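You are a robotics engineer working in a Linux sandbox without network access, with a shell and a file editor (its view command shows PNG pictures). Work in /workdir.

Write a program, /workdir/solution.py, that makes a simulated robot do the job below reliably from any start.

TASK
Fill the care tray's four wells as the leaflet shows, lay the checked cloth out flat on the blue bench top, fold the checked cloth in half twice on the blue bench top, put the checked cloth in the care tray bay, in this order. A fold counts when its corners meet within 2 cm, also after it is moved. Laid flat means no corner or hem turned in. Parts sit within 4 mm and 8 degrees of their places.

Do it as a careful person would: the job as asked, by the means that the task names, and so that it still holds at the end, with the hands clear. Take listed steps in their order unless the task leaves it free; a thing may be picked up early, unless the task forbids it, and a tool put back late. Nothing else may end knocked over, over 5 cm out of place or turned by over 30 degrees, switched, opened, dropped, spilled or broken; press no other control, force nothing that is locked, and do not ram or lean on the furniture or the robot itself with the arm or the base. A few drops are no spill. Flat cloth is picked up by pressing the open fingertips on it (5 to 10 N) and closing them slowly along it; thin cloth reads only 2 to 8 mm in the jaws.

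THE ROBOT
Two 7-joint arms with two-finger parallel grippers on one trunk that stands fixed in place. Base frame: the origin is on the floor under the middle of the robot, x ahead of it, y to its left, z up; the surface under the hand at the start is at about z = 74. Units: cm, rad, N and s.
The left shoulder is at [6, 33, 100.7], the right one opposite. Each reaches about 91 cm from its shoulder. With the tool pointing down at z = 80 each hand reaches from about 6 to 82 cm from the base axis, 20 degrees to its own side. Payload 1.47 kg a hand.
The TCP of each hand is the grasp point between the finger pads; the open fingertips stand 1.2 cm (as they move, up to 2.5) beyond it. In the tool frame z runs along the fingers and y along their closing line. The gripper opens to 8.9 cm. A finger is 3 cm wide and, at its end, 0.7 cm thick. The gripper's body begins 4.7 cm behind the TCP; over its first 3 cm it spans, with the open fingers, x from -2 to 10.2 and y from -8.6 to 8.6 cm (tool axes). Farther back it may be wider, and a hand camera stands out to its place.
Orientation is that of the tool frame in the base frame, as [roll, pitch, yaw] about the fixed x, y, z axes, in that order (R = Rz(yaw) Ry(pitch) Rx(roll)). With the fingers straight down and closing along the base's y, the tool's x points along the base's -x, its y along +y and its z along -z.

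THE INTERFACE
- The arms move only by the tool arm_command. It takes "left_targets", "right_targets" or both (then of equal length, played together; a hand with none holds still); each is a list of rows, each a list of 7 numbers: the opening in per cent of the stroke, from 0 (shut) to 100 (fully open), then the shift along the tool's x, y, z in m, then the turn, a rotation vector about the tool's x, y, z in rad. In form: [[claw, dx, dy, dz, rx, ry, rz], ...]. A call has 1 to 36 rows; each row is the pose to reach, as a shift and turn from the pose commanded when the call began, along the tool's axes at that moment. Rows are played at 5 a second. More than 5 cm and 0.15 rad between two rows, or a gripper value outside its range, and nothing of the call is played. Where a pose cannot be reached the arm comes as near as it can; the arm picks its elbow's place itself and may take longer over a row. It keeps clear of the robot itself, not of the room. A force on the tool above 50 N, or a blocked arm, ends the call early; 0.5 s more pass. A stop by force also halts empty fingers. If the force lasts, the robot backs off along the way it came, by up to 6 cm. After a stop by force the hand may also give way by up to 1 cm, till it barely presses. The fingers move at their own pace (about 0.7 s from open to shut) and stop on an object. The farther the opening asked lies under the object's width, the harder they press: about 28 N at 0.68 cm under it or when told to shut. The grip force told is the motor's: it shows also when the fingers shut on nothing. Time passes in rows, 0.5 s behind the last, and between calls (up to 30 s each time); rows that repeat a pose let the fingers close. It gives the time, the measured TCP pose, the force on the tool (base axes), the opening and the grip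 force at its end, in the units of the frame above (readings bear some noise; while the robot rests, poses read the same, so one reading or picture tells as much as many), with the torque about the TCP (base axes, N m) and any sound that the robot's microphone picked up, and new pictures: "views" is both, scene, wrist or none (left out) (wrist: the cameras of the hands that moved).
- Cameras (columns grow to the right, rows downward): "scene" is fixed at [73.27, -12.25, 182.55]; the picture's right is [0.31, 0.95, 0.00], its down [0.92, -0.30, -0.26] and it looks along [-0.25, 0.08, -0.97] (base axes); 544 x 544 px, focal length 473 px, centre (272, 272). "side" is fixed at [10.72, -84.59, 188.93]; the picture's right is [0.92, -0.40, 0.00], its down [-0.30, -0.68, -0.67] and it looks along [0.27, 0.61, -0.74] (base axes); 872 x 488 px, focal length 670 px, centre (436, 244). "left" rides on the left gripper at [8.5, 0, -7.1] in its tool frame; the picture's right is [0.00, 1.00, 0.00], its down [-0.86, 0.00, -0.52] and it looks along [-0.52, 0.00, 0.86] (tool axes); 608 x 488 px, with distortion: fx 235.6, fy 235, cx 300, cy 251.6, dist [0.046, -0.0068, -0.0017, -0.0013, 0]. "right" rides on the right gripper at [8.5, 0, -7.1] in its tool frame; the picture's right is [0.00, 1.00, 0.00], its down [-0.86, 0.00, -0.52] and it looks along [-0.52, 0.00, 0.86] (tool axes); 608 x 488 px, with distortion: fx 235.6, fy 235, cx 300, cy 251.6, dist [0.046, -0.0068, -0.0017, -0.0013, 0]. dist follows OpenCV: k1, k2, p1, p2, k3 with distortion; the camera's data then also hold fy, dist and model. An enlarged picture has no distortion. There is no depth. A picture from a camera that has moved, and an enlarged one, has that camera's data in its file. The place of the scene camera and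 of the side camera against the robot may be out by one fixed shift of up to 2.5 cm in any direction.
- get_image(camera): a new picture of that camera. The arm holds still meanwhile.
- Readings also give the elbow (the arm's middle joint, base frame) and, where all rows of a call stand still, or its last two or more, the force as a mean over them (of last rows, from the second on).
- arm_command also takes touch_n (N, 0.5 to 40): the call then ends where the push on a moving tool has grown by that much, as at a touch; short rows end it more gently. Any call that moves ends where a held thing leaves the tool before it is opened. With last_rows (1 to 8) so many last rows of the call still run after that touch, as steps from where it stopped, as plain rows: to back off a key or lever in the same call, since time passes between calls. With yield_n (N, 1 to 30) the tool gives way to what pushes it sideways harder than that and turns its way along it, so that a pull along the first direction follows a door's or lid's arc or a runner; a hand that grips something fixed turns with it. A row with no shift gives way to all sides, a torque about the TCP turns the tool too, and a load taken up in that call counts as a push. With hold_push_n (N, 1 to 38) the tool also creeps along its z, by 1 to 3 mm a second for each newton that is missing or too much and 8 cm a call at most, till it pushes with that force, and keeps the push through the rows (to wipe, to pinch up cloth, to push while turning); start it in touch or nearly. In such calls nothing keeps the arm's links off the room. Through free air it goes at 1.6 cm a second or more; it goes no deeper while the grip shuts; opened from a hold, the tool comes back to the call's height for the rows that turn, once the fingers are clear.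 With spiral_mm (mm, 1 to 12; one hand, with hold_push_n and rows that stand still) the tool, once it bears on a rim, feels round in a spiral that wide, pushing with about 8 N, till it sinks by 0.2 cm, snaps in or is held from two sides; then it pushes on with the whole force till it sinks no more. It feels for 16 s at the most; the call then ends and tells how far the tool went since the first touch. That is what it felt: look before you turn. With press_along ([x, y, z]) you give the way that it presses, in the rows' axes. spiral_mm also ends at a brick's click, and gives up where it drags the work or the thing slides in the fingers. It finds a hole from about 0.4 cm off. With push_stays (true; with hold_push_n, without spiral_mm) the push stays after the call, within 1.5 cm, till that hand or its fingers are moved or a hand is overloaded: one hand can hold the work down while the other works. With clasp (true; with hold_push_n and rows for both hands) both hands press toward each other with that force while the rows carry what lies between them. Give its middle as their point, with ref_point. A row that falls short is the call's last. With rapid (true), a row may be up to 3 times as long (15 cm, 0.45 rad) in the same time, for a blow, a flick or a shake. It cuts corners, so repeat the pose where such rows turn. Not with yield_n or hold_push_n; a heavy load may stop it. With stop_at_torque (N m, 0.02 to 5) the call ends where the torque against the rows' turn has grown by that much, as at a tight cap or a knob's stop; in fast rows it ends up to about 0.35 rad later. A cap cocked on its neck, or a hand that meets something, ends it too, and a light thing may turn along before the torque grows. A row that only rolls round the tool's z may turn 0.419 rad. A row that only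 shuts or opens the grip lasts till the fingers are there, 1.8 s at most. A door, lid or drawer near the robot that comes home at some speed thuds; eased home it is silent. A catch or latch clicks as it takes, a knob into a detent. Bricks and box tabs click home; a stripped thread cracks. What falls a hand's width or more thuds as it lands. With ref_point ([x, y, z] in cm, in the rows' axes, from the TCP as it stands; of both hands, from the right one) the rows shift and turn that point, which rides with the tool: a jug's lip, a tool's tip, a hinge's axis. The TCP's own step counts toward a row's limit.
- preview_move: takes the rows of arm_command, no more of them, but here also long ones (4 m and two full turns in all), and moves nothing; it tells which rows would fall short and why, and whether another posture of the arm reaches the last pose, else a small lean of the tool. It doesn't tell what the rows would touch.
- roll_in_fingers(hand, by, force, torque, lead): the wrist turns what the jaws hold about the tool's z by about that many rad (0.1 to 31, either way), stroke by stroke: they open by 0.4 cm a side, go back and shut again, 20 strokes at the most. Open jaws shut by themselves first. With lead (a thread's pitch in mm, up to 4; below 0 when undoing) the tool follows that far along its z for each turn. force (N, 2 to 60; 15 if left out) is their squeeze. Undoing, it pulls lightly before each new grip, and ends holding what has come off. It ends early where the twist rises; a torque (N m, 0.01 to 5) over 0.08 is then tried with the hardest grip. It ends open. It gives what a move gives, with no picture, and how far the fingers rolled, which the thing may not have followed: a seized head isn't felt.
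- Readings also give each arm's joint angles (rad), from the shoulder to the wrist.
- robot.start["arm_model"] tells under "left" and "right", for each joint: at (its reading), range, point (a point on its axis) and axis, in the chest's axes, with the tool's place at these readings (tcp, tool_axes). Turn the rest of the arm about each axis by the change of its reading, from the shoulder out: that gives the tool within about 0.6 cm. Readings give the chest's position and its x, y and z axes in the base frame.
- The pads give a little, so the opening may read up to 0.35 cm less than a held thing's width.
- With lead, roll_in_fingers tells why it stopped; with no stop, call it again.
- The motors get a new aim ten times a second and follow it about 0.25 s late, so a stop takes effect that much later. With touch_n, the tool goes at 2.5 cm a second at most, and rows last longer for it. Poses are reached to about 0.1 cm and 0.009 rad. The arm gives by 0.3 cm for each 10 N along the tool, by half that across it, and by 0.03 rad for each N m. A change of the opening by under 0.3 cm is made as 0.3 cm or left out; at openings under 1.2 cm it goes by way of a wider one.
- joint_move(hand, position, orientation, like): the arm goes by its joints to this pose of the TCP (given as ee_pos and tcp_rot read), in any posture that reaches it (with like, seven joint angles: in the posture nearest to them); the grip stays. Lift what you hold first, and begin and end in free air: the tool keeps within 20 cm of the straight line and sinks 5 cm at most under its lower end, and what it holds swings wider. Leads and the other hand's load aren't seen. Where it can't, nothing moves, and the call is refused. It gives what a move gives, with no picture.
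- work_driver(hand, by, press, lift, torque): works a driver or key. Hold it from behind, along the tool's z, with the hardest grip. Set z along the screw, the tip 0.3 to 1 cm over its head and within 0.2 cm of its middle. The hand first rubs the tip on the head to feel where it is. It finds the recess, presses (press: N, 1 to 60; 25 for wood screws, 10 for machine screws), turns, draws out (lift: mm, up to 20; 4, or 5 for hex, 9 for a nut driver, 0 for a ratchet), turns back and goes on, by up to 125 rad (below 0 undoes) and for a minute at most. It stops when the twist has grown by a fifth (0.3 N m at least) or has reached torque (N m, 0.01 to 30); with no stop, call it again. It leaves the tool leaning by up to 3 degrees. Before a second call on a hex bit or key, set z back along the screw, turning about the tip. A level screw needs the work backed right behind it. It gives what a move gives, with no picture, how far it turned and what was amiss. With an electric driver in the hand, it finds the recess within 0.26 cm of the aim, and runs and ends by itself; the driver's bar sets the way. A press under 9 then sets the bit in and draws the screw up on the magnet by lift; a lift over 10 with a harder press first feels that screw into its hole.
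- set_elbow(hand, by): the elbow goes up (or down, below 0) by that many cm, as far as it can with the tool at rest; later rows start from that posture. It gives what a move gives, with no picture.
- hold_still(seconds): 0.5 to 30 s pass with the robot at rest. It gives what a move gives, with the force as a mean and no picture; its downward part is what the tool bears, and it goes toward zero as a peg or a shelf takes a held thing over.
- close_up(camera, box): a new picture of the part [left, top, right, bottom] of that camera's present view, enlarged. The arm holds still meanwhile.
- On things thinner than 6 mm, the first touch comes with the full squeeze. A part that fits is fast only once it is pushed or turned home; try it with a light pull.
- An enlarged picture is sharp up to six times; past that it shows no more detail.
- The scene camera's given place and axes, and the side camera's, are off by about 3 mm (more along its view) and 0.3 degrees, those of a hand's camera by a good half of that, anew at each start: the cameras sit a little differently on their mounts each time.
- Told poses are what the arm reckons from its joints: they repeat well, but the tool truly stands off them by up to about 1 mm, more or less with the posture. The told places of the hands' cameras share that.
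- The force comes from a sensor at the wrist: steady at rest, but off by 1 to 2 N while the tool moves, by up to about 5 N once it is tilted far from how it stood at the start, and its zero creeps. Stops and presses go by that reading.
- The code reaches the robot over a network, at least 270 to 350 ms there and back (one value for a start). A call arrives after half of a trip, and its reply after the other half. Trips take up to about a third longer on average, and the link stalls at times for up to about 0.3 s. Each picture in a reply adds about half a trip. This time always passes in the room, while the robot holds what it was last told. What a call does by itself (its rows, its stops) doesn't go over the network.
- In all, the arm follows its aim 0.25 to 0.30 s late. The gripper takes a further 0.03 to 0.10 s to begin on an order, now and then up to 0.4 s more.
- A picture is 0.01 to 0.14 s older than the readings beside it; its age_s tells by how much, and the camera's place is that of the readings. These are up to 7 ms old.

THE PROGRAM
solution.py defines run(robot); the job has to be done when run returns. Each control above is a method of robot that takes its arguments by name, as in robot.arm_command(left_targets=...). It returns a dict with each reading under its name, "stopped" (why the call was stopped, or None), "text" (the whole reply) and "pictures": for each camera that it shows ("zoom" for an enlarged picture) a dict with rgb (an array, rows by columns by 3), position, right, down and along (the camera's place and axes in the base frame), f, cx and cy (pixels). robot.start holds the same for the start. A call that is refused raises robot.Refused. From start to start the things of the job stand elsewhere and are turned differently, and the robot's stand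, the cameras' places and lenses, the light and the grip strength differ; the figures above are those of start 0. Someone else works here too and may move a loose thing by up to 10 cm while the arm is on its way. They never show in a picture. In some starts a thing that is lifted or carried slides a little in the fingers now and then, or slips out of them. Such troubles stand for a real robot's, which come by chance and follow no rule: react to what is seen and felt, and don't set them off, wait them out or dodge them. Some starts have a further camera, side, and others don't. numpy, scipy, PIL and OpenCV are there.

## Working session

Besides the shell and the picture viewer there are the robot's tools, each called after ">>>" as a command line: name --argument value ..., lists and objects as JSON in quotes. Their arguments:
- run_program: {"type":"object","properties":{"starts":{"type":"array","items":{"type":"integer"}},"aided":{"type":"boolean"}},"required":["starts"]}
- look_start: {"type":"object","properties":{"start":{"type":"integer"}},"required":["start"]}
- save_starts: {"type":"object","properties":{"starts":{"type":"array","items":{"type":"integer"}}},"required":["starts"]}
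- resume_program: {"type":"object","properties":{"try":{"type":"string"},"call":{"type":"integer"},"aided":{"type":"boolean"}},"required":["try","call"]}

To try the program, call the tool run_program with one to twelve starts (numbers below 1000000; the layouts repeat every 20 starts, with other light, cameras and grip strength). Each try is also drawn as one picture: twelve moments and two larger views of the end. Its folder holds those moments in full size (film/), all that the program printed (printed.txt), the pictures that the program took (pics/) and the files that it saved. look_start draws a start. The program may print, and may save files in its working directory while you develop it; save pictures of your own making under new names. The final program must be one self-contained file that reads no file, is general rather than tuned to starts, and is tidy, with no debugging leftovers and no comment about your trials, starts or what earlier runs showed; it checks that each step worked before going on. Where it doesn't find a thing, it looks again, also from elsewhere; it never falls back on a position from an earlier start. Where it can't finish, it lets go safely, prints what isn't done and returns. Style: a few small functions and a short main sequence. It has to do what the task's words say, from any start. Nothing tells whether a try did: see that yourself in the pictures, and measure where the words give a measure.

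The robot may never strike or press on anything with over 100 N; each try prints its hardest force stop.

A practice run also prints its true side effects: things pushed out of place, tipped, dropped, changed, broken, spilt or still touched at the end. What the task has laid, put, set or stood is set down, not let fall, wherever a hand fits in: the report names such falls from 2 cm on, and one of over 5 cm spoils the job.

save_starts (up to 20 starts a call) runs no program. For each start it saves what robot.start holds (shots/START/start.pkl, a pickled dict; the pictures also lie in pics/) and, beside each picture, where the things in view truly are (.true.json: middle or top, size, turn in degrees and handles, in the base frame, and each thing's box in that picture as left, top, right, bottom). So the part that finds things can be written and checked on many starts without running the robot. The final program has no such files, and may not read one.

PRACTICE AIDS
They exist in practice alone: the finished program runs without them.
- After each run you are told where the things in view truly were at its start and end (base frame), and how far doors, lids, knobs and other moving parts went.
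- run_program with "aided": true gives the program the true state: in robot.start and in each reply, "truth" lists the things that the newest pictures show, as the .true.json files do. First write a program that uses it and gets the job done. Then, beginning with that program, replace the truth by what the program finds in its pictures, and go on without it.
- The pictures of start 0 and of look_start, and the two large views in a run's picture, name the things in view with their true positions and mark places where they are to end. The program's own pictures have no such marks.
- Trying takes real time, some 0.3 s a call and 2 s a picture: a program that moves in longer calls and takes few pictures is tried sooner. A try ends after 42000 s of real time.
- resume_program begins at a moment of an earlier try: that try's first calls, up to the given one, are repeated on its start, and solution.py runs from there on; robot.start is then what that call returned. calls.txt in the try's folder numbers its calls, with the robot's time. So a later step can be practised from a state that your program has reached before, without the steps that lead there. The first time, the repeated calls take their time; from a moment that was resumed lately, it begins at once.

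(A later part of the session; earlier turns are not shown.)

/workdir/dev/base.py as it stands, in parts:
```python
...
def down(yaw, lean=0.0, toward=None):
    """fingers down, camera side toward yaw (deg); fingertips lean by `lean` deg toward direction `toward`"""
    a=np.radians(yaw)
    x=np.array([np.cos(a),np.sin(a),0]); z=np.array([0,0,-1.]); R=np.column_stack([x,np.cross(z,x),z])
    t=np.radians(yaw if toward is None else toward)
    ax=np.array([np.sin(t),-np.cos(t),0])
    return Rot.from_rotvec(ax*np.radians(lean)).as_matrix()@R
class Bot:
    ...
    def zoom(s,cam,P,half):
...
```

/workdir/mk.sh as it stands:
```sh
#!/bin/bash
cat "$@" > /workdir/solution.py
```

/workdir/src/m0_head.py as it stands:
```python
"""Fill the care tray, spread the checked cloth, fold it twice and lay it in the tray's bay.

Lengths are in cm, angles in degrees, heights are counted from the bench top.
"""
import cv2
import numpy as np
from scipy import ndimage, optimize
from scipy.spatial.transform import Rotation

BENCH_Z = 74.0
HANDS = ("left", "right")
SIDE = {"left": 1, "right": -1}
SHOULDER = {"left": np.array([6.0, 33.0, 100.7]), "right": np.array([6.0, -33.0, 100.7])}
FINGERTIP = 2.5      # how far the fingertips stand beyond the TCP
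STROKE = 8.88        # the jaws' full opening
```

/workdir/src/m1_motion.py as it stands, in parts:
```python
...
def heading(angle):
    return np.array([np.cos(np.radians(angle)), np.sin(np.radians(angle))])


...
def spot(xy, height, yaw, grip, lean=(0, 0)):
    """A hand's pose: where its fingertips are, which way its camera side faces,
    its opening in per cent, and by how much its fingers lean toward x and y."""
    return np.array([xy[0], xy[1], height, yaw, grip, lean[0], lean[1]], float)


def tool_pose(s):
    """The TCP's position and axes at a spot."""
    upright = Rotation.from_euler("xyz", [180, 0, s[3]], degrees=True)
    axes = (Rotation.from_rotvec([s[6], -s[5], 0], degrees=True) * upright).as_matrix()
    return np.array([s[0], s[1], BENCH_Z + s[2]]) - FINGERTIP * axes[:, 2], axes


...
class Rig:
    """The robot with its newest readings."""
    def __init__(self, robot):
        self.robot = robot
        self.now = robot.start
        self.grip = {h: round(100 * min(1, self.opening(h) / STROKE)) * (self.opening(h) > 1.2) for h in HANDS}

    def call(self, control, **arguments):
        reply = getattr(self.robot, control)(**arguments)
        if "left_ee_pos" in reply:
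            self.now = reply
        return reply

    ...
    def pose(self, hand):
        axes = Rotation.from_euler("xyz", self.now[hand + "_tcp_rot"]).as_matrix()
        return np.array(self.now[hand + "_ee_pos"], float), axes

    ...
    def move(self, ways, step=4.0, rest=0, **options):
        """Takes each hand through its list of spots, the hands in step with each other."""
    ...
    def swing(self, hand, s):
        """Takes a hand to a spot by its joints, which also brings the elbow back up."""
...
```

```bash
cd /workdir && python3 - <<'E'
import pickle,numpy as np,json,glob
from scipy.spatial.transform import Rotation as R
for i in range(20):
    s=pickle.load(open(f'shots/{i}/start.pkl','rb'))
    p=s['pictures']['right']; Rm=R.from_euler('xyz',s['right_tcp_rot']).as_matrix()
    T={}
    for f in glob.glob(f'shots/{i}/pics/*.true.json'):
        for t in json.load(open(f))['things']: T[t['name']]=t
    b=np.array(T['blue bench top']['top'][:2])
    print(i,np.round(Rm.T@(np.array(p['position'])-s['right_ee_pos']),1),round(p['f']),round(p['cx']),round(p['cy']),'bench',b,' '.join(str(np.round(np.array(T[n]['centre'][:2])-b,0).astype(int).tolist()).replace(' ','') if n in T else '-' for n in ['flax oil bottle','wax tin','scouring salt jar','pot brush','leaflet','checked cloth']), np.round(s['left_ee_pos']),np.round(s['right_ee_pos']))
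print(p.keys())
E
python3 -c "
from PIL import Image;import glob,json
for f in sorted(glob.glob('/workdir/runs/028_start0/pics/*zoom.png'))[-3:]: print(f,Image.open(f).size)"; grep -n close_up runs/028_start0/calls.txt | tail -3 | cut -c1-200
```

```text
0 [ 8.5  0.1 -6.9] 236 300 252 bench [53.  5.] [5,-42] [3,-8] [-5,-9] [0,-18] [23,-32] [-7,36] [ 43.  16. 106.] [ 43. -16. 104.]
1 [ 8.5 -0.  -7. ] 236 300 252 bench [53.  5.] [6,-10] [-6,-15] [2,-49] [7,-33] [23,-34] [-7,30] [ 38.  11. 109.] [ 45. -23.  99.]
2 [ 8.5 -0.  -7. ] 236 300 252 bench [63. 10.] [-3,-50] [-6,-2] [2,-35] [-3,-13] - [-4,34] [ 39.  24. 107.] [ 44. -16. 104.]
3 [ 8.5 -0.  -7. ] 236 300 252 bench [58.  0.] [8,-23] [11,-8] [7,-46] [7,-39] - [-14,33] [ 43.  16. 104.] [ 40. -23. 109.]
4 [ 8.5 -0.  -7. ] 236 300 252 bench [68. 10.] [4,-47] [7,-39] [7,-26] [-10,-6] [23,-30] [-12,32] [ 49.  21. 100.] [ 55. -28. 100.]
5 [ 8.5  0.  -7. ] 236 300 252 bench [ 68. -10.] [8,-25] [1,-13] [-7,-11] [7,-38] - [-5,37] [ 39.   3. 106.] [ 43. -39. 108.]
6 [ 8.4  0.  -7. ] 236 300 252 bench [58.  0.] [6,-37] [-5,-12] [8,-29] [3,-2] - [-7,31] [ 44.  14. 100.] [ 33. -63. 102.]
7 [ 8.5 -0.  -7. ] 236 300 252 bench [58.  0.] [7,-30] [6,-41] [-5,-5] [-8,-16] [21,-28] [-6,28] [ 45.  10. 105.] [ 42. -26. 103.]
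8 [ 8.5  0.  -7. ] 236 300 252 bench [73.  0.] [3,-24] [2,-46] [4,-33] [-12,-3] - [-14,41] [ 44.  13. 104.] [ 32. -63. 106.]
9 [ 8.5 -0.  -7. ] 236 300 252 bench [68.  5.] [2,-34] [4,-16] [-7,-16] [1,-49] - [-12,31] [ 42.  19. 106.] [ 34. -62. 108.]
10 [ 8.5 -0.  -7. ] 236 300 252 bench [68. -5.] [4,-27] [9,-6] [-1,-5] [-11,-12] - [-6,35] [ 45.  12. 105.] [ 41. -22. 104.]
11 [ 8.5 -0.  -7. ] 236 300 252 bench [53.  0.] [5,-44] [-2,-7] [6,-36] [5,-22] [22,-29] [-12,31] [ 39.   6. 108.] [ 48. -26. 102.]
12 [ 8.5  0.1 -7. ] 236 300 252 bench [63. 10.] [6,-20] [-4,0] [-12,-5] [7,-32] - [-1,34] [ 46.  32. 101.] [ 43. -16. 103.]
13 [ 8.5 -0.1 -7. ] 236 300 252 bench [68. 10.] [6,-43] [-1,-11] [-10,-6] [6,-29] - [-8,30] [ 41.  22. 109.] [ 45. -11. 104.]
14 [ 8.5 -0.  -7. ] 236 300 252 bench [58. -5.] [8,-31] [2,-13] [7,-44] [8,-22] - [-9,27] [ 53.   9. 103.] [ 28. -66. 109.]
15 [ 8.5  0.1 -7. ] 236 300 252 bench [68. 10.] [4,-27] [4,-8] [6,-34] [5,-43] - [-13,36] [ 46.  18. 107.] [ 42. -20. 106.]
16 [ 8.5 -0.1 -7. ] 236 300 252 bench [68. -5.] [-5,-48] [2,-16] [5,-36] [4,-28] - [-13,34] [ 46.   4. 100.] [ 28. -66. 104.]
17 [ 8.5 -0.  -7. ] 236 300 252 bench [63.  0.] [5,-47] [5,-21] [5,-31] [4,-2] - [-15,26] [ 45.  11. 104.] [ 38. -26. 108.]
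18 [ 8.5 -0.1 -7. ] 236 300 252 bench [ 53. -10.] [3,-48] [0,-13] [6,-39] [8,1] [23,-37] [-11,38] [ 39.   5. 109.] [ 42. -34. 103.]
19 [ 8.5  0.  -7. ] 236 300 252 bench [58. 10.] [3,-28] [-6,-7] [3,-36] [2,-19] [23,-30] [-8,32] [ 39.  24. 109.] [ 43. -17. 101.]
dict_keys(['position', 'right', 'down', 'along', 'f', 'cx', 'cy', 'fy', 'dist', 'model', 'age_s', 'rgb'])
/workdir/runs/028_start0/pics/164_zoom.png (608, 486)
/workdir/runs/028_start0/pics/171_zoom.png (608, 486)
/workdir/runs/028_start0/pics/175_zoom.png (608, 486)
120:120 323.7 s close_up
127:127 339.9 s close_up
131:131 346.2 s close_up
```

```bash
cd /workdir && cat > src/m2_view.py <<'E'


# ---------------------------------------------------------------- looking

class View:
    """An enlarged picture together with its camera."""

    def __init__(self, picture, shift=(0, 0, 0)):
        self.rgb = picture["rgb"].astype(np.float32)
        self.eye = np.array(picture["position"]) - [0, 0, BENCH_Z] + shift
        self.axes = np.array([picture[name] for name in ("right", "down", "along")])
        self.focus, self.middle = picture["f"], np.array([picture["cx"], picture["cy"]])

    def colours(self, xy, height):
        """The colours seen at a grid of places; black where the picture ends."""
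        points = np.concatenate([xy, np.broadcast_to(height, xy.shape[:2])[..., None]], axis=2)
        local = (points - self.eye) @ self.axes.T
        pixels = self.middle + self.focus * local[..., :2] / np.maximum(local[..., 2:], 1e-3) - 0.5
        return cv2.remap(self.rgb, pixels.astype(np.float32), None, cv2.INTER_LINEAR)


def grid(centre, reach, cell):
    """A square grid of places round a centre: rows run along x, columns along y."""
    line = cell * np.arange(-round(reach / cell), round(reach / cell) + 1)
    return np.stack(np.meshgrid(line, line, indexing="ij"), axis=2) + centre


def snapshot(rig, hand, centre, reach, height=0):
    """An enlarged picture of a round patch, from where the hand is."""
    position, axes = rig.pose(hand)
    rim = np.array([[*(centre + reach * heading(a)), BENCH_Z + height] for a in range(0, 360, 15)])
    local = ((rim - position) @ axes - LENS) @ LENS_AXES.T
    lens = rig.robot.start["pictures"][hand]
    pixels = [lens["cx"], lens["cy"]] + lens["f"] * local[:, :2] / np.maximum(local[:, 2:], 1)
    size = np.array(lens["rgb"].shape[1::-1])
    box = np.r_[np.clip(pixels.min(0), 0, size - 40), np.clip(pixels.max(0), 40, size)]
    picture = rig.call("close_up", camera=hand, box=box.astype(int).tolist())["pictures"]["zoom"]
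    return View(picture, axes @ rig.lens_error[hand])


def vantage(xy, height, yaw, grip, tilt=0):
    """The spot that puts a hand's camera straight over a place; a tilt turns it to face down."""
    s = spot(xy, height, yaw, grip, tilt * heading(yaw))
    position, axes = tool_pose(s)
    s[:2] += xy - (position + axes @ LENS)[:2]
    return s
E
python3 - <<'E'
import re
p='/workdir/src/m0_head.py'; s=open(p).read()
s=s.replace('''STROKE = 8.88        # the jaws' full opening
''','''STROKE = 8.88        # the jaws' full opening
LENS = np.array([8.5, 0, -7.0])      # a hand's camera in the tool frame, and its axes
LENS_AXES = np.array([[0, 1, 0], [-0.856, 0, -0.517], [-0.517, 0, 0.856]])
''')
open(p,'w').write(s)
p='/workdir/src/m1_motion.py'; s=open(p).read()
s=s.replace('''        self.grip = {h: round''','''        self.lens_error = {h: np.zeros(3) for h in HANDS}
        self.grip = {h: round''')
open(p,'w').write(s)
E
cat > dev/c1.py <<'E'
import pickle
def run(robot):
    rig=Rig(robot); T={t['name']:t for t in robot.start['truth']}
    def upd():
        T.update({t['name']:t for t in getattr(rig,'truth',[])})
    print(rig.swing('left',vantage(np.array([52,36.]),32,0,100,31)), rig.swing('right',vantage(np.array([52,-25.]),34,0,100,31)))
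    snapshot(rig,'right',np.array([52,-25.]),40); upd()
    snapshot(rig,'left',np.array([52,36.]),32); upd()
    tray=np.array(T['care tray']['centre'][:2]); w=tray+[11.5,0]
    for yaw in (90,-90):
        print(rig.move({'right':[vantage(w+5*heading(yaw),16,yaw,100)]},rest=1)); snapshot(rig,'right',w,13,2.8)
    for n in ['flax oil bottle','wax tin','scouring salt jar','pot brush']:
        xy=np.array(T[n]['centre'][:2])
        print(n,rig.move({'right':[vantage(xy,14,-90 if xy[1]>tray[1] else 90,100)]},rest=1)); snapshot(rig,'right',xy,7,3); upd()
    pickle.dump(T,open('truth.pkl','wb')); print(rig.now['t'])
E
./mk.sh src/m0_head.py src/m1_motion.py src/m2_view.py dev/dbg.py dev/c1.py
```

```text
(no output)
```

>>> run_program --starts '[2,8,15,17]' --aided true

```text
start 2: the program ran to its end; ended at 48 s after 16 calls; force stops 0; side effects: none; picture: runs/029_start2/film.png
truly, at the start (base frame, cm): flax oil bottle middle [59.7, -39.8, 78.9], turned 18.0 degrees; wax tin middle [56.9, 8.3, 75.7], turned 19.0 degrees; scouring salt jar middle [65.5, -24.8, 77.5], turned 177.0 degrees; pot brush middle [59.8, -3.4, 77.5], turned -91.0 degrees; checked cloth middle [58.6, 44.3, 75.7], its own corners [[53.2, 51.0, 74.1], [46.3, 44.6, 75.2], [68.2, 44.4, 74.1], [64.5, 54.7, 74.1]], 28% lying open; blue bench top top [63.0, 10.0, 74.0], turned -90.0 degrees; care tray bay top [43.5, -23.0, 74.6], turned -90.0 degrees; care tray middle [46.6, -23.0, 75.4], turned -90.0 degrees
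truly, at the end (base frame, cm): flax oil bottle middle [59.7, -39.8, 78.9], turned 18.0 degrees; wax tin middle [56.9, 8.3, 75.7], turned 19.0 degrees; scouring salt jar middle [65.5, -24.8, 77.5], turned 177.0 degrees; pot brush middle [59.8, -3.4, 77.5], turned -91.0 degrees; checked cloth middle [58.6, 44.3, 75.7], its own corners [[53.2, 51.0, 74.1], [46.3, 44.6, 75.2], [68.2, 44.4, 74.1], [64.5, 54.7, 74.1]], 28% lying open; blue bench top top [63.0, 10.0, 74.0], turned -90.0 degrees; care tray bay top [43.5, -23.0, 74.6], turned -90.0 degrees; care tray middle [46.6, -23.0, 75.4], turned -90.0 degrees; leaflet middle [82.7, -29.0, 87.3], turned -92.0 degrees
True True
True
True
flax oil bottle True
wax tin True
scouring salt jar True
pot brush True
47.2

start 8: the program ran to its end; ended at 40 s after 16 calls; force stops 0; side effects: none; picture: runs/029_start8/film.png
truly, at the start (base frame, cm): flax oil bottle middle [76.1, -24.0, 78.9], turned 114.0 degrees; wax tin middle [75.5, -46.4, 75.7], turned 88.0 degrees; scouring salt jar middle [76.5, -32.6, 77.5], turned 84.0 degrees; pot brush middle [61.5, -3.1, 77.5], turned 11.0 degrees; checked cloth middle [58.5, 41.4, 75.8], its own corners [[53.7, 42.2, 74.1], [49.6, 36.0, 75.1], [64.9, 45.5, 74.1], [60.3, 53.4, 74.1]], 26% lying open; blue bench top top [73.0, 0.0, 74.0], turned -90.0 degrees; care tray bay top [53.5, -33.0, 74.6], turned -90.0 degrees
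truly, at the end (base frame, cm): flax oil bottle middle [76.1, -24.0, 78.9], turned 114.0 degrees; wax tin middle [75.5, -46.4, 75.7], turned 88.0 degrees; scouring salt jar middle [76.5, -32.6, 77.5], turned 84.0 degrees; pot brush middle [61.5, -3.1, 77.5], turned 11.0 degrees; checked cloth middle [58.5, 41.4, 75.8], its own corners [[53.7, 42.2, 74.1], [49.6, 36.0, 75.1], [64.9, 45.5, 74.1], [60.3, 53.4, 74.1]], 26% lying open; blue bench top top [73.0, 0.0, 74.0], turned -90.0 degrees; care tray bay top [53.5, -33.0, 74.6], turned -90.0 degrees; care tray middle [56.6, -33.0, 75.4], turned -90.0 degrees
True True
True
True
flax oil bottle True
wax tin True
scouring salt jar True
pot brush True
39.6

start 15: the program ran to its end; ended at 35 s after 16 calls; force stops 0; side effects: none; picture: runs/029_start15/film.png
truly, at the start (base frame, cm): flax oil bottle middle [71.7, -16.9, 78.9], turned -38.0 degrees; wax tin middle [71.6, 1.9, 75.7], turned -160.0 degrees; scouring salt jar middle [73.5, -24.1, 77.5], turned -94.0 degrees; pot brush middle [73.0, -32.9, 77.5], turned -25.0 degrees; checked cloth middle [54.7, 46.0, 75.8], its own corners [[47.7, 47.4, 74.1], [45.6, 38.4, 74.8], [60.8, 50.8, 74.1], [57.3, 58.5, 74.3]], 27% lying open; blue bench top top [68.0, 10.0, 74.0], turned -90.0 degrees; care tray bay top [48.5, -23.0, 74.6], turned -90.0 degrees; care tray middle [51.6, -23.0, 75.4], turned -90.0 degrees
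truly, at the end (base frame, cm): flax oil bottle middle [71.7, -16.9, 78.9], turned -38.0 degrees; wax tin middle [71.6, 1.9, 75.7], turned -160.0 degrees; scouring salt jar middle [73.5, -24.1, 77.5], turned -94.0 degrees; pot brush middle [73.0, -32.9, 77.5], turned -25.0 degrees; checked cloth middle [54.7, 46.0, 75.8], its own corners [[47.7, 47.4, 74.1], [45.6, 38.4, 74.8], [60.8, 50.8, 74.1], [57.3, 58.5, 74.3]], 27% lying open; blue bench top top [68.0, 10.0, 74.0], turned -90.0 degrees; care tray bay top [48.5, -23.0, 74.6], turned -90.0 degrees; leaflet middle [90.8, -20.3, 87.3], turned -89.0 degrees; care tray middle [51.6, -23.0, 75.4], turned -90.0 degrees
True True
True
True
flax oil bottle True
wax tin True
scouring salt jar True
pot brush True
34.7

start 17: the program ran to its end; ended at 38 s after 16 calls; force stops 0; side effects: none; picture: runs/029_start17/film.png
truly, at the start (base frame, cm): flax oil bottle middle [67.9, -46.8, 78.9], turned -32.0 degrees; wax tin middle [68.1, -21.4, 75.7], turned -21.0 degrees; scouring salt jar middle [67.8, -31.3, 77.5], turned -122.0 degrees; pot brush middle [67.3, -1.7, 77.5], turned -2.0 degrees; checked cloth middle [48.3, 26.1, 75.8], its own corners [[45.8, 30.2, 74.1], [37.9, 27.8, 75.6], [54.4, 24.2, 74.1], [57.2, 31.8, 74.1]], 24% lying open; blue bench top top [63.0, 0.0, 74.0], turned -90.0 degrees; care tray bay top [43.5, -33.0, 74.6], turned -90.0 degrees; care tray middle [46.6, -33.0, 75.4], turned -90.0 degrees
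truly, at the end (base frame, cm): flax oil bottle middle [67.9, -46.8, 78.9], turned -32.0 degrees; wax tin middle [68.1, -21.4, 75.7], turned -21.0 degrees; scouring salt jar middle [67.8, -31.3, 77.5], turned -122.0 degrees; pot brush middle [67.3, -1.7, 77.5], turned -2.0 degrees; checked cloth middle [48.3, 26.1, 75.8], its own corners [[45.8, 30.2, 74.1], [37.9, 27.8, 75.6], [54.4, 24.2, 74.1], [57.2, 31.8, 74.1]], 24% lying open; blue bench top top [63.0, 0.0, 74.0], turned -90.0 degrees; care tray bay top [43.5, -33.0, 74.6], turned -90.0 degrees; leaflet middle [85.6, -24.5, 87.3], turned -93.0 degrees
True True
True
True
flax oil bottle True
wax tin True
scouring salt jar True
pot brush True
37.5
```

```bash
cd /workdir; ls runs | tail -5; ls -la --time-style=full-iso runs/*_start17 runs/*_start17/pics | head -50
```

```text
028_start0
029_start15
029_start17
029_start2
029_start8
runs/029_start17:
total 1148
drwxr-xr-x  4 agent agent    4096 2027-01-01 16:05:35.545359627 +0000 .
drwxr-xr-x 33 agent agent    4096 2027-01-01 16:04:53.545357619 +0000 ..
-rw-r--r--  1 agent agent     313 1970-01-01 00:00:00.000000000 +0000 calls.txt
drwxr-xr-x  2 agent agent    4096 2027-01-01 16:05:35.533359626 +0000 film
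-rw-r--r--  1 agent agent 1133902 1970-01-01 00:00:00.000000000 +0000 film.png
drwxr-xr-x  2 agent agent    4096 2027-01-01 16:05:29.461576021 +0000 pics
-rw-r--r--  1 agent agent      97 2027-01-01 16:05:29.475195831 +0000 printed.txt
-rw-r--r--  1 agent agent   12171 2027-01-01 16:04:51.792236489 +0000 solution.py
-rw-r--r--  1 agent agent    1527 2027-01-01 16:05:29.475195831 +0000 truth.pkl

runs/029_start17/pics:
total 5476
drwxr-xr-x 2 agent agent   4096 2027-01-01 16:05:29.461576021 +0000 .
drwxr-xr-x 4 agent agent   4096 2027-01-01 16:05:35.545359627 +0000 ..
-rw-r--r-- 1 agent agent    271 1970-01-01 00:00:00.000000000 +0000 000_left.json
-rw-r--r-- 1 agent agent 391968 1970-01-01 00:00:00.000000000 +0000 000_left.png
-rw-r--r-- 1 agent agent    273 1970-01-01 00:00:00.000000000 +0000 000_right.json
-rw-r--r-- 1 agent agent 471140 1970-01-01 00:00:00.000000000 +0000 000_right.png
-rw-r--r-- 1 agent agent    196 1970-01-01 00:00:00.000000000 +0000 000_scene.json
-rw-r--r-- 1 agent agent 564916 1970-01-01 00:00:00.000000000 +0000 000_scene.png
-rw-r--r-- 1 agent agent    197 1970-01-01 00:00:00.000000000 +0000 000_side.json
-rw-r--r-- 1 agent agent 712461 1970-01-01 00:00:00.000000000 +0000 000_side.png
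-rw-r--r-- 1 agent agent    190 1970-01-01 00:00:00.000000000 +0000 004_zoom.json
-rw-r--r-- 1 agent agent 454003 1970-01-01 00:00:00.000000000 +0000 004_zoom.png
-rw-r--r-- 1 agent agent    191 1970-01-01 00:00:00.000000000 +0000 005_zoom.json
-rw-r--r-- 1 agent agent 416987 1970-01-01 00:00:00.000000000 +0000 005_zoom.png
-rw-r--r-- 1 agent agent    195 1970-01-01 00:00:00.000000000 +0000 008_zoom.json
-rw-r--r-- 1 agent agent 433814 1970-01-01 00:00:00.000000000 +0000 008_zoom.png
-rw-r--r-- 1 agent agent    194 1970-01-01 00:00:00.000000000 +0000 011_zoom.json
-rw-r--r-- 1 agent agent 429895 1970-01-01 00:00:00.000000000 +0000 011_zoom.png
-rw-r--r-- 1 agent agent    198 1970-01-01 00:00:00.000000000 +0000 014_zoom.json
-rw-r--r-- 1 agent agent 413303 1970-01-01 00:00:00.000000000 +0000 014_zoom.png
-rw-r--r-- 1 agent agent    193 1970-01-01 00:00:00.000000000 +0000 017_zoom.json
-rw-r--r-- 1 agent agent 423651 1970-01-01 00:00:00.000000000 +0000 017_zoom.png
-rw-r--r-- 1 agent agent    194 1970-01-01 00:00:00.000000000 +0000 019_zoom.json
-rw-r--r-- 1 agent agent 413195 1970-01-01 00:00:00.000000000 +0000 019_zoom.png
-rw-r--r-- 1 agent agent    196 1970-01-01 00:00:00.000000000 +0000 022_zoom.json
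-rw-r--r-- 1 agent agent 410831 1970-01-01 00:00:00.000000000 +0000 022_zoom.png
```

>>> run_program --starts '[0,1,3,4,5,6,7,9,10,11,12,13]' --aided true

```text
start 0: the program ran to its end; ended at 39 s after 16 calls; force stops 0; side effects: none; picture: runs/030_start0/film.png
truly, at the start (base frame, cm): flax oil bottle middle [57.7, -36.8, 78.9], turned -12.0 degrees; wax tin middle [56.4, -3.4, 75.7], turned 177.0 degrees; scouring salt jar middle [47.9, -3.6, 77.5], turned -53.0 degrees; pot brush middle [53.1, -12.7, 77.5], turned 180.0 degrees; checked cloth middle [46.1, 40.6, 75.6], its own corners [[41.1, 45.5, 74.1], [33.6, 39.7, 74.9], [54.0, 40.8, 74.1], [52.5, 50.4, 74.1]], 29% lying open; blue bench top top [53.0, 5.0, 74.0], turned -90.0 degrees; care tray bay top [33.5, -28.0, 74.6], turned -90.0 degrees; care tray middle [36.6, -28.0, 75.4], turned -90.0 degrees; leaflet middle [75.8, -27.3, 87.3], turned -89.0 degrees
truly, at the end (base frame, cm): flax oil bottle middle [57.7, -36.8, 78.9], turned -12.0 degrees; wax tin middle [56.4, -3.4, 75.7], turned 177.0 degrees; scouring salt jar middle [47.9, -3.6, 77.5], turned -53.0 degrees; pot brush middle [53.1, -12.7, 77.5], turned 180.0 degrees; checked cloth middle [46.1, 40.6, 75.6], its own corners [[41.1, 45.5, 74.1], [33.6, 39.7, 74.9], [54.0, 40.8, 74.1], [52.5, 50.4, 74.1]], 29% lying open; blue bench top top [53.0, 5.0, 74.0], turned -90.0 degrees; care tray bay top [33.5, -28.0, 74.6], turned -90.0 degrees; care tray middle [36.6, -28.0, 75.4], turned -90.0 degrees; leaflet middle [75.8, -27.3, 87.3], turned -89.0 degrees
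True True
True
True
flax oil bottle True
wax tin True
scouring salt jar True
pot brush True
37.8

start 1: the program ran to its end; ended at 36 s after 16 calls; force stops 0; side effects: none; picture: runs/030_start1/film.png
truly, at the start (base frame, cm): flax oil bottle middle [58.6, -4.9, 78.9], turned -87.0 degrees; wax tin middle [47.1, -9.7, 75.7], turned -107.0 degrees; scouring salt jar middle [55.4, -44.1, 77.5], turned 109.0 degrees; pot brush middle [59.6, -28.4, 77.5], turned 105.0 degrees; checked cloth middle [46.2, 34.8, 75.7], its own corners [[42.7, 39.3, 74.1], [34.9, 35.6, 74.7], [52.8, 34.6, 74.7], [55.0, 43.1, 74.1]], 28% lying open; blue bench top top [53.0, 5.0, 74.0], turned -90.0 degrees; care tray bay top [33.5, -28.0, 74.6], turned -90.0 degrees; care tray middle [36.6, -28.0, 75.4], turned -90.0 degrees; leaflet middle [75.9, -28.8, 87.3], turned -90.0 degrees
truly, at the end (base frame, cm): flax oil bottle middle [58.6, -4.9, 78.9], turned -87.0 degrees; wax tin middle [47.1, -9.7, 75.7], turned -107.0 degrees; scouring salt jar middle [55.4, -44.1, 77.5], turned 109.0 degrees; pot brush middle [59.6, -28.4, 77.5], turned 105.0 degrees; checked cloth middle [46.2, 34.8, 75.7], its own corners [[42.7, 39.3, 74.1], [34.9, 35.6, 74.7], [52.8, 34.6, 74.7], [55.0, 43.1, 74.1]], 28% lying open; blue bench top top [53.0, 5.0, 74.0], turned -90.0 degrees; care tray bay top [33.5, -28.0, 74.6], turned -90.0 degrees; leaflet middle [75.9, -28.8, 87.3], turned -90.0 degrees; care tray middle [36.6, -28.0, 75.4], turned -90.0 degrees
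True True
True
True
flax oil bottle True
wax tin True
scouring salt jar True
pot brush True
35.4

start 3: the program ran to its end; ended at 35 s after 16 calls; force stops 0; side effects: none; picture: runs/030_start3/film.png
truly, at the start (base frame, cm): flax oil bottle middle [66.1, -22.9, 78.9], turned -64.0 degrees; wax tin middle [69.4, -8.2, 75.7], turned 157.0 degrees; scouring salt jar middle [65.4, -45.6, 77.5], turned -87.0 degrees; pot brush middle [64.6, -38.9, 77.5], turned -122.0 degrees; checked cloth middle [44.5, 33.4, 75.7], its own corners [[41.4, 37.7, 74.1], [33.1, 35.7, 74.9], [51.4, 32.4, 74.1], [55.0, 39.3, 74.1]], 27% lying open; blue bench top top [58.0, 0.0, 74.0], turned -90.0 degrees; care tray bay top [38.5, -33.0, 74.6], turned -90.0 degrees; care tray middle [41.6, -33.0, 75.4], turned -90.0 degrees
truly, at the end (base frame, cm): flax oil bottle middle [66.1, -22.9, 78.9], turned -64.0 degrees; wax tin middle [69.4, -8.2, 75.7], turned 157.0 degrees; scouring salt jar middle [65.4, -45.6, 77.5], turned -87.0 degrees; pot brush middle [64.6, -38.9, 77.5], turned -122.0 degrees; checked cloth middle [44.5, 33.4, 75.7], its own corners [[41.4, 37.7, 74.1], [33.1, 35.7, 74.9], [51.4, 32.4, 74.1], [55.0, 39.3, 74.1]], 27% lying open; blue bench top top [58.0, 0.0, 74.0], turned -90.0 degrees; care tray bay top [38.5, -33.0, 74.6], turned -90.0 degrees; leaflet middle [80.8, -37.1, 87.3], turned -91.0 degrees; care tray middle [41.6, -33.0, 75.4], turned -90.0 degrees
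True True
True
True
flax oil bottle True
wax tin True
scouring salt jar True
pot brush True
34.3

start 4: the program ran to its end; ended at 40 s after 16 calls; force stops 0; side effects: none; picture: runs/030_start4/film.png
truly, at the start (base frame, cm): flax oil bottle middle [72.5, -37.0, 78.9], turned 89.0 degrees; wax tin middle [75.0, -29.1, 75.7], turned 40.0 degrees; scouring salt jar middle [75.0, -15.7, 77.5], turned -99.0 degrees; pot brush middle [58.3, 4.4, 77.5], turned -80.0 degrees; checked cloth middle [55.7, 42.4, 75.8], its own corners [[52.4, 47.2, 74.1], [45.4, 43.4, 75.5], [62.3, 42.5, 74.1], [67.7, 47.9, 74.4]], 25% lying open; blue bench top top [68.0, 10.0, 74.0], turned -90.0 degrees; care tray bay top [48.5, -23.0, 74.6], turned -90.0 degrees; care tray middle [51.6, -23.0, 75.4], turned -90.0 degrees; leaflet middle [90.9, -20.0, 87.3], turned -90.0 degrees
truly, at the end (base frame, cm): flax oil bottle middle [72.5, -37.0, 78.9], turned 89.0 degrees; wax tin middle [75.0, -29.1, 75.7], turned 40.0 degrees; scouring salt jar middle [75.0, -15.7, 77.5], turned -99.0 degrees; pot brush middle [58.3, 4.4, 77.5], turned -80.0 degrees; checked cloth middle [55.7, 42.4, 75.8], its own corners [[52.4, 47.2, 74.1], [45.4, 43.4, 75.5], [62.3, 42.5, 74.1], [67.7, 47.9, 74.4]], 25% lying open; blue bench top top [68.0, 10.0, 74.0], turned -90.0 degrees; care tray bay top [48.5, -23.0, 74.6], turned -90.0 degrees; care tray middle [51.6, -23.0, 75.4], turned -90.0 degrees
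True True
True
True
flax oil bottle True
wax tin True
scouring salt jar True
pot brush True
39.5

start 5: the program ran to its end; ended at 34 s after 16 calls; force stops 0; side effects: none; picture: runs/030_start5/film.png
truly, at the start (base frame, cm): flax oil bottle middle [76.1, -35.3, 78.9], turned -162.0 degrees; wax tin middle [69.3, -23.1, 75.7], turned -96.0 degrees; scouring salt jar middle [61.2, -20.7, 77.5], turned -159.0 degrees; pot brush middle [75.3, -47.6, 77.5], turned -82.0 degrees; checked cloth middle [62.7, 27.4, 75.7], its own corners [[57.9, 33.8, 74.1], [50.0, 25.6, 74.9], [71.4, 27.7, 74.1], [69.3, 39.1, 74.1]], 31% lying open; blue bench top top [68.0, -10.0, 74.0], turned -90.0 degrees; care tray bay top [48.6, -43.0, 74.6], turned -90.0 degrees; care tray middle [51.6, -43.0, 75.4], turned -90.0 degrees
truly, at the end (base frame, cm): flax oil bottle middle [76.1, -35.3, 78.9], turned -162.0 degrees; wax tin middle [69.3, -23.1, 75.7], turned -96.0 degrees; scouring salt jar middle [61.2, -20.7, 77.5], turned -159.0 degrees; pot brush middle [75.3, -47.6, 77.5], turned -82.0 degrees; checked cloth middle [62.7, 27.4, 75.7], its own corners [[57.9, 33.8, 74.1], [50.0, 25.6, 74.9], [71.4, 27.7, 74.1], [69.3, 39.1, 74.1]], 31% lying open; blue bench top top [68.0, -10.0, 74.0], turned -90.0 degrees; care tray bay top [48.6, -43.0, 74.6], turned -90.0 degrees; leaflet middle [90.9, -40.0, 87.3], turned -90.0 degrees; care tray middle [51.6, -43.0, 75.4], turned -90.0 degrees
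True True
True
True
flax oil bottle True
wax tin True
scouring salt jar True
pot brush True
33.2

start 6: the program ran to its end; ended at 39 s after 16 calls; force stops 0; side effects: none; picture: runs/030_start6/film.png
truly, at the start (base frame, cm): flax oil bottle middle [63.5, -37.0, 78.9], turned -154.0 degrees; wax tin middle [52.9, -11.5, 75.7], turned -103.0 degrees; scouring salt jar middle [65.8, -28.6, 77.5], turned -156.0 degrees; pot brush middle [60.6, -2.4, 77.5], turned -149.0 degrees; checked cloth middle [50.9, 31.3, 75.4], its own corners [[45.5, 31.2, 74.1], [42.0, 23.6, 74.7], [55.5, 34.8, 74.1], [51.1, 44.0, 74.1]], 30% lying open; blue bench top top [58.0, 0.0, 74.0], turned -90.0 degrees; care tray bay top [38.5, -33.0, 74.6], turned -90.0 degrees; care tray middle [41.6, -33.0, 75.4], turned -90.0 degrees
truly, at the end (base frame, cm): flax oil bottle middle [63.5, -37.0, 78.9], turned -154.0 degrees; wax tin middle [52.9, -11.5, 75.7], turned -103.0 degrees; scouring salt jar middle [65.8, -28.6, 77.5], turned -156.0 degrees; pot brush middle [60.6, -2.4, 77.5], turned -149.0 degrees; checked cloth middle [50.9, 31.3, 75.4], its own corners [[45.5, 31.2, 74.1], [42.0, 23.6, 74.7], [55.5, 34.8, 74.1], [51.1, 44.0, 74.1]], 30% lying open; blue bench top top [58.0, 0.0, 74.0], turned -90.0 degrees; care tray bay top [38.5, -33.0, 74.6], turned -90.0 degrees; leaflet middle [80.6, -32.2, 87.3], turned -89.0 degrees
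True True
True
True
flax oil bottle True
wax tin True
scouring salt jar True
pot brush True
38.0

start 7: the program ran to its end; ended at 37 s after 16 calls; force stops 0; side effects: none; picture: runs/030_start7/film.png
truly, at the start (base frame, cm): flax oil bottle middle [65.0, -30.2, 78.9], turned -162.0 degrees; wax tin middle [63.6, -40.9, 75.7], turned 57.0 degrees; scouring salt jar middle [52.6, -4.7, 77.5], turned -157.0 degrees; pot brush middle [49.8, -15.9, 77.5], turned -45.0 degrees; checked cloth middle [51.6, 28.5, 75.7], its own corners [[46.4, 29.5, 74.1], [41.1, 23.2, 75.3], [57.6, 31.5, 74.1], [52.1, 39.7, 74.1]], 27% lying open; blue bench top top [58.0, 0.0, 74.0], turned -90.0 degrees; care tray bay top [38.5, -33.0, 74.6], turned -90.0 degrees; care tray middle [41.6, -33.0, 75.4], turned -90.0 degrees; leaflet middle [79.2, -27.6, 87.3], turned -88.0 degrees
truly, at the end (base frame, cm): flax oil bottle middle [65.0, -30.2, 78.9], turned -162.0 degrees; wax tin middle [63.6, -40.9, 75.7], turned 57.0 degrees; scouring salt jar middle [52.6, -4.7, 77.5], turned -157.0 degrees; pot brush middle [49.8, -15.9, 77.5], turned -45.0 degrees; checked cloth middle [51.6, 28.5, 75.7], its own corners [[46.4, 29.5, 74.1], [41.1, 23.2, 75.3], [57.6, 31.5, 74.1], [52.1, 39.7, 74.1]], 27% lying open; blue bench top top [58.0, 0.0, 74.0], turned -90.0 degrees; care tray bay top [38.5, -33.0, 74.6], turned -90.0 degrees; care tray middle [41.6, -33.0, 75.4], turned -90.0 degrees; leaflet middle [79.2, -27.6, 87.3], turned -88.0 degrees
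True True
True
True
flax oil bottle True
wax tin True
scouring salt jar True
pot brush True
36.8

start 9: the program ran to its end; ended at 42 s after 16 calls; force stops 0; side effects: none; picture: runs/030_start9/film.png
truly, at the start (base frame, cm): flax oil bottle middle [70.5, -28.9, 78.9], turned -106.0 degrees; wax tin middle [72.2, -10.5, 75.7], turned -6.0 degrees; scouring salt jar middle [61.4, -11.1, 77.5], turned -177.0 degrees; pot brush middle [69.2, -43.8, 77.5], turned 105.0 degrees; checked cloth middle [55.7, 36.2, 75.7], its own corners [[48.5, 40.3, 74.1], [44.8, 31.4, 75.0], [59.8, 41.4, 77.7], [57.6, 47.1, 74.1]], 23% lying open; blue bench top top [68.0, 5.0, 74.0], turned -90.0 degrees; care tray bay top [48.5, -28.0, 74.6], turned -90.0 degrees
truly, at the end (base frame, cm): flax oil bottle middle [70.5, -28.9, 78.9], turned -106.0 degrees; wax tin middle [72.2, -10.5, 75.7], turned -6.0 degrees; scouring salt jar middle [61.4, -11.1, 77.5], turned -177.0 degrees; pot brush middle [69.2, -43.8, 77.5], turned 105.0 degrees; checked cloth middle [55.7, 36.2, 75.7], its own corners [[48.5, 40.3, 74.1], [44.8, 31.4, 75.0], [59.8, 41.4, 77.7], [57.6, 47.1, 74.1]], 23% lying open; blue bench top top [68.0, 5.0, 74.0], turned -90.0 degrees; care tray bay top [48.5, -28.0, 74.6], turned -90.0 degrees; care tray middle [51.6, -28.0, 75.4], turned -90.0 degrees; leaflet middle [88.2, -21.2, 87.3], turned -90.0 degrees
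True True
True
True
flax oil bottle True
wax tin True
scouring salt jar True
pot brush True
41.7

start 10: the program ran to its end; ended at 30 s after 16 calls; force stops 0; side effects: none; picture: runs/030_start10/film.png
truly, at the start (base frame, cm): flax oil bottle middle [71.7, -32.0, 78.9], turned 9.0 degrees; wax tin middle [76.9, -11.2, 75.7], turned -89.0 degrees; scouring salt jar middle [66.7, -9.6, 77.5], turned 69.0 degrees; pot brush middle [56.8, -16.6, 77.5], turned 94.0 degrees; checked cloth middle [61.8, 29.6, 75.7], its own corners [[56.7, 32.2, 74.1], [50.5, 26.9, 75.0], [67.8, 32.3, 74.4], [66.9, 39.3, 74.1]], 26% lying open; blue bench top top [68.0, -5.0, 74.0], turned -90.0 degrees; care tray bay top [48.5, -38.0, 74.6], turned -90.0 degrees; care tray middle [51.6, -38.0, 75.4], turned -90.0 degrees
truly, at the end (base frame, cm): flax oil bottle middle [71.7, -32.0, 78.9], turned 9.0 degrees; wax tin middle [76.9, -11.2, 75.7], turned -89.0 degrees; scouring salt jar middle [66.7, -9.6, 77.5], turned 69.0 degrees; pot brush middle [56.8, -16.6, 77.5], turned 94.0 degrees; checked cloth middle [61.8, 29.6, 75.7], its own corners [[56.7, 32.2, 74.1], [50.5, 26.9, 75.0], [67.8, 32.3, 74.4], [66.9, 39.3, 74.1]], 26% lying open; blue bench top top [68.0, -5.0, 74.0], turned -90.0 degrees; care tray bay top [48.5, -38.0, 74.6], turned -90.0 degrees; care tray middle [51.6, -38.0, 75.4], turned -90.0 degrees; leaflet middle [91.5, -32.3, 87.3], turned -90.0 degrees
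True True
True
True
flax oil bottle True
wax tin True
scouring salt jar True
pot brush True
29.9

start 11: the program ran to its end; ended at 47 s after 16 calls; force stops 0; side effects: none; picture: runs/030_start11/film.png
truly, at the start (base frame, cm): flax oil bottle middle [58.4, -43.7, 78.9], turned -39.0 degrees; wax tin middle [50.7, -7.1, 75.7], turned 80.0 degrees; scouring salt jar middle [59.1, -36.5, 77.5], turned -49.0 degrees; pot brush middle [57.6, -21.6, 77.5], turned 89.0 degrees; checked cloth middle [41.1, 31.4, 75.7], its own corners [[36.4, 34.2, 74.1], [30.5, 27.9, 74.7], [46.6, 33.7, 75.7], [49.1, 41.2, 74.4]], 26% lying open; blue bench top top [53.0, 0.0, 74.0], turned -90.0 degrees; care tray bay top [33.5, -33.0, 74.6], turned -90.0 degrees; care tray middle [36.6, -33.0, 75.4], turned -90.0 degrees; leaflet middle [75.5, -29.0, 87.3], turned -90.0 degrees
truly, at the end (base frame, cm): flax oil bottle middle [58.4, -43.7, 78.9], turned -39.0 degrees; wax tin middle [50.7, -7.1, 75.7], turned 80.0 degrees; scouring salt jar middle [59.1, -36.5, 77.5], turned -49.0 degrees; pot brush middle [57.6, -21.6, 77.5], turned 89.0 degrees; checked cloth middle [41.1, 31.4, 75.7], its own corners [[36.4, 34.2, 74.1], [30.5, 27.9, 74.7], [46.6, 33.7, 75.7], [49.1, 41.2, 74.4]], 26% lying open; blue bench top top [53.0, 0.0, 74.0], turned -90.0 degrees; care tray bay top [33.5, -33.0, 74.6], turned -90.0 degrees; leaflet middle [75.5, -29.0, 87.3], turned -90.0 degrees; care tray middle [36.6, -33.0, 75.4], turned -90.0 degrees
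True True
True
True
flax oil bottle True
wax tin True
scouring salt jar True
pot brush True
46.7

start 12: the program ran to its end; ended at 31 s after 16 calls; force stops 0; side effects: none; picture: runs/030_start12/film.png
truly, at the start (base frame, cm): flax oil bottle middle [68.7, -9.5, 78.9], turned 19.0 degrees; wax tin middle [58.5, 9.5, 75.7], turned 89.0 degrees; scouring salt jar middle [51.5, 5.1, 77.5], turned -132.0 degrees; pot brush middle [69.7, -21.5, 77.5], turned 146.0 degrees; checked cloth middle [61.8, 43.9, 75.7], its own corners [[56.5, 47.3, 74.1], [48.9, 40.7, 74.7], [69.8, 44.6, 74.1], [68.5, 54.7, 74.1]], 31% lying open; blue bench top top [63.0, 10.0, 74.0], turned -90.0 degrees; care tray bay top [43.5, -23.0, 74.6], turned -90.0 degrees; care tray middle [46.6, -23.0, 75.4], turned -90.0 degrees
truly, at the end (base frame, cm): flax oil bottle middle [68.7, -9.5, 78.9], turned 19.0 degrees; wax tin middle [58.5, 9.5, 75.7], turned 89.0 degrees; scouring salt jar middle [51.5, 5.1, 77.5], turned -132.0 degrees; pot brush middle [69.7, -21.5, 77.5], turned 146.0 degrees; checked cloth middle [61.8, 43.9, 75.7], its own corners [[56.5, 47.3, 74.1], [48.9, 40.7, 74.7], [69.8, 44.6, 74.1], [68.5, 54.7, 74.1]], 31% lying open; blue bench top top [63.0, 10.0, 74.0], turned -90.0 degrees; care tray bay top [43.5, -23.0, 74.6], turned -90.0 degrees; leaflet middle [85.9, -20.0, 87.3], turned -90.0 degrees; care tray middle [46.6, -23.0, 75.4], turned -90.0 degrees
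True True
True
True
flax oil bottle True
wax tin True
scouring salt jar True
pot brush True
30.6

start 13: the program ran to its end; ended at 40 s after 16 calls; force stops 0; side effects: none; picture: runs/030_start13/film.png
truly, at the start (base frame, cm): flax oil bottle middle [73.5, -32.8, 78.9], turned -6.0 degrees; wax tin middle [67.4, -1.1, 75.7], turned -171.0 degrees; scouring salt jar middle [57.5, 4.4, 77.5], turned -148.0 degrees; pot brush middle [74.3, -18.9, 77.5], turned -163.0 degrees; checked cloth middle [59.9, 40.5, 75.8], its own corners [[54.8, 44.2, 74.1], [47.3, 38.9, 74.8], [66.5, 37.4, 74.1], [67.5, 50.1, 74.2]], 29% lying open; blue bench top top [68.0, 10.0, 74.0], turned -90.0 degrees; care tray bay top [48.5, -23.0, 74.6], turned -90.0 degrees; care tray middle [51.6, -23.0, 75.4], turned -90.0 degrees
truly, at the end (base frame, cm): flax oil bottle middle [73.5, -32.8, 78.9], turned -6.0 degrees; wax tin middle [67.4, -1.1, 75.7], turned -171.0 degrees; scouring salt jar middle [57.5, 4.4, 77.5], turned -148.0 degrees; pot brush middle [74.3, -18.9, 77.5], turned -163.0 degrees; checked cloth middle [59.9, 40.5, 75.8], its own corners [[54.8, 44.2, 74.1], [47.3, 38.9, 74.8], [66.5, 37.4, 74.1], [67.5, 50.1, 74.2]], 29% lying open; blue bench top top [68.0, 10.0, 74.0], turned -90.0 degrees; care tray bay top [48.5, -23.0, 74.6], turned -90.0 degrees; leaflet middle [90.8, -16.5, 87.3], turned -90.0 degrees; care tray middle [51.6, -23.0, 75.4], turned -90.0 degrees
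True True
True
True
flax oil bottle True
wax tin True
scouring salt jar True
pot brush True
39.4
```

>>> run_program --starts '[14,16,18,19]' --aided true

```text
start 14: the program ran to its end; ended at 37 s after 16 calls; force stops 0; side effects: none; picture: runs/031_start14/film.png
truly, at the start (base frame, cm): flax oil bottle middle [65.8, -35.6, 78.9], turned -26.0 degrees; wax tin middle [60.5, -18.3, 75.7], turned -52.0 degrees; scouring salt jar middle [64.8, -49.4, 77.5], turned 51.0 degrees; pot brush middle [66.2, -27.4, 77.5], turned -119.0 degrees; checked cloth middle [49.0, 21.6, 75.9], its own corners [[45.1, 26.1, 74.1], [38.6, 19.4, 75.3], [56.1, 23.6, 74.1], [57.4, 30.6, 74.2]], 24% lying open; blue bench top top [58.0, -5.0, 74.0], turned -90.0 degrees; care tray bay top [38.5, -38.0, 74.6], turned -90.0 degrees
truly, at the end (base frame, cm): flax oil bottle middle [65.8, -35.6, 78.9], turned -26.0 degrees; wax tin middle [60.5, -18.3, 75.7], turned -52.0 degrees; scouring salt jar middle [64.8, -49.4, 77.5], turned 51.0 degrees; pot brush middle [66.2, -27.4, 77.5], turned -119.0 degrees; checked cloth middle [49.0, 21.6, 75.9], its own corners [[45.1, 26.1, 74.1], [38.6, 19.4, 75.3], [56.1, 23.6, 74.1], [57.4, 30.6, 74.2]], 24% lying open; blue bench top top [58.0, -5.0, 74.0], turned -90.0 degrees; care tray bay top [38.5, -38.0, 74.6], turned -90.0 degrees; leaflet middle [80.9, -35.0, 87.3], turned -90.0 degrees; care tray middle [41.6, -38.0, 75.4], turned -90.0 degrees
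True True
True
True
flax oil bottle True
wax tin True
scouring salt jar True
pot brush True
36.2

start 16: the program ran to its end; ended at 47 s after 16 calls; force stops 0; side effects: none; picture: runs/031_start16/film.png
truly, at the start (base frame, cm): flax oil bottle middle [62.7, -53.4, 78.9], turned -92.0 degrees; wax tin middle [70.2, -21.3, 75.7], turned -35.0 degrees; scouring salt jar middle [73.4, -40.7, 77.5], turned 75.0 degrees; pot brush middle [71.9, -33.2, 77.5], turned 45.0 degrees; checked cloth middle [55.4, 29.1, 75.6], its own corners [[51.5, 32.3, 74.1], [43.6, 29.0, 75.2], [61.8, 28.1, 74.1], [64.4, 37.7, 74.3]], 27% lying open; blue bench top top [68.0, -5.0, 74.0], turned -90.0 degrees; care tray bay top [48.5, -38.0, 74.6], turned -90.0 degrees
truly, at the end (base frame, cm): flax oil bottle middle [62.7, -53.4, 78.9], turned -92.0 degrees; wax tin middle [70.2, -21.3, 75.7], turned -35.0 degrees; scouring salt jar middle [73.4, -40.7, 77.5], turned 75.0 degrees; pot brush middle [71.9, -33.2, 77.5], turned 45.0 degrees; checked cloth middle [55.4, 29.1, 75.6], its own corners [[51.5, 32.3, 74.1], [43.6, 29.0, 75.2], [61.8, 28.1, 74.1], [64.4, 37.7, 74.3]], 27% lying open; blue bench top top [68.0, -5.0, 74.0], turned -90.0 degrees; care tray bay top [48.5, -38.0, 74.6], turned -90.0 degrees; leaflet middle [90.8, -33.6, 87.3], turned -89.0 degrees; care tray middle [51.6, -38.0, 75.4], turned -90.0 degrees
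True True
True
True
flax oil bottle True
wax tin True
scouring salt jar True
pot brush True
45.9

start 18: the program ran to its end; ended at 46 s after 16 calls; force stops 0; side effects: none; picture: runs/031_start18/film.png
truly, at the start (base frame, cm): flax oil bottle middle [55.9, -57.5, 78.9], turned 161.0 degrees; wax tin middle [53.2, -23.2, 75.7], turned 21.0 degrees; scouring salt jar middle [59.1, -49.4, 77.5], turned -178.0 degrees; pot brush middle [61.5, -9.0, 77.5], turned -175.0 degrees; checked cloth middle [41.7, 27.5, 75.8], its own corners [[38.5, 32.4, 74.1], [30.9, 29.7, 75.2], [48.1, 27.5, 74.9], [52.6, 33.6, 74.1]], 25% lying open; blue bench top top [53.0, -10.0, 74.0], turned -90.0 degrees; care tray bay top [33.5, -43.0, 74.6], turned -90.0 degrees; care tray middle [36.6, -43.0, 75.4], turned -90.0 degrees; leaflet middle [75.7, -46.7, 87.3], turned -90.0 degrees
truly, at the end (base frame, cm): flax oil bottle middle [55.9, -57.5, 78.9], turned 161.0 degrees; wax tin middle [53.2, -23.2, 75.7], turned 21.0 degrees; scouring salt jar middle [59.1, -49.4, 77.5], turned -178.0 degrees; pot brush middle [61.5, -9.0, 77.5], turned -175.0 degrees; checked cloth middle [41.7, 27.5, 75.8], its own corners [[38.5, 32.4, 74.1], [30.9, 29.7, 75.2], [48.1, 27.5, 74.9], [52.6, 33.6, 74.1]], 25% lying open; blue bench top top [53.0, -10.0, 74.0], turned -90.0 degrees; care tray bay top [33.5, -43.0, 74.6], turned -90.0 degrees
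True True
True
True
flax oil bottle True
wax tin True
scouring salt jar True
pot brush True
45.7

start 19: the program ran to its end; ended at 40 s after 16 calls; force stops 0; side effects: none; picture: runs/031_start19/film.png
truly, at the start (base frame, cm): flax oil bottle middle [61.1, -17.9, 78.9], turned -168.0 degrees; wax tin middle [51.5, 2.6, 75.7], turned -166.0 degrees; scouring salt jar middle [61.0, -25.8, 77.5], turned 122.0 degrees; pot brush middle [60.5, -9.3, 77.5], turned 4.0 degrees; checked cloth middle [50.3, 42.5, 75.8], its own corners [[46.0, 46.9, 74.1], [38.4, 42.2, 75.3], [55.3, 41.5, 74.1], [60.0, 50.5, 74.6]], 26% lying open; blue bench top top [58.0, 10.0, 74.0], turned -90.0 degrees; care tray bay top [38.5, -23.0, 74.6], turned -90.0 degrees; care tray middle [41.6, -23.0, 75.4], turned -90.0 degrees; leaflet middle [81.3, -19.9, 87.3], turned -90.0 degrees
truly, at the end (base frame, cm): flax oil bottle middle [61.1, -17.9, 78.9], turned -168.0 degrees; wax tin middle [51.5, 2.6, 75.7], turned -166.0 degrees; scouring salt jar middle [61.0, -25.8, 77.5], turned 122.0 degrees; pot brush middle [60.5, -9.3, 77.5], turned 4.0 degrees; checked cloth middle [50.3, 42.5, 75.8], its own corners [[46.0, 46.9, 74.1], [38.4, 42.2, 75.3], [55.3, 41.5, 74.1], [60.0, 50.5, 74.6]], 26% lying open; blue bench top top [58.0, 10.0, 74.0], turned -90.0 degrees; care tray bay top [38.5, -23.0, 74.6], turned -90.0 degrees; leaflet middle [81.3, -19.9, 87.3], turned -90.0 degrees; care tray middle [41.6, -23.0, 75.4], turned -90.0 degrees
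True True
True
True
flax oil bottle True
wax tin True
scouring salt jar True
pot brush True
39.4
```

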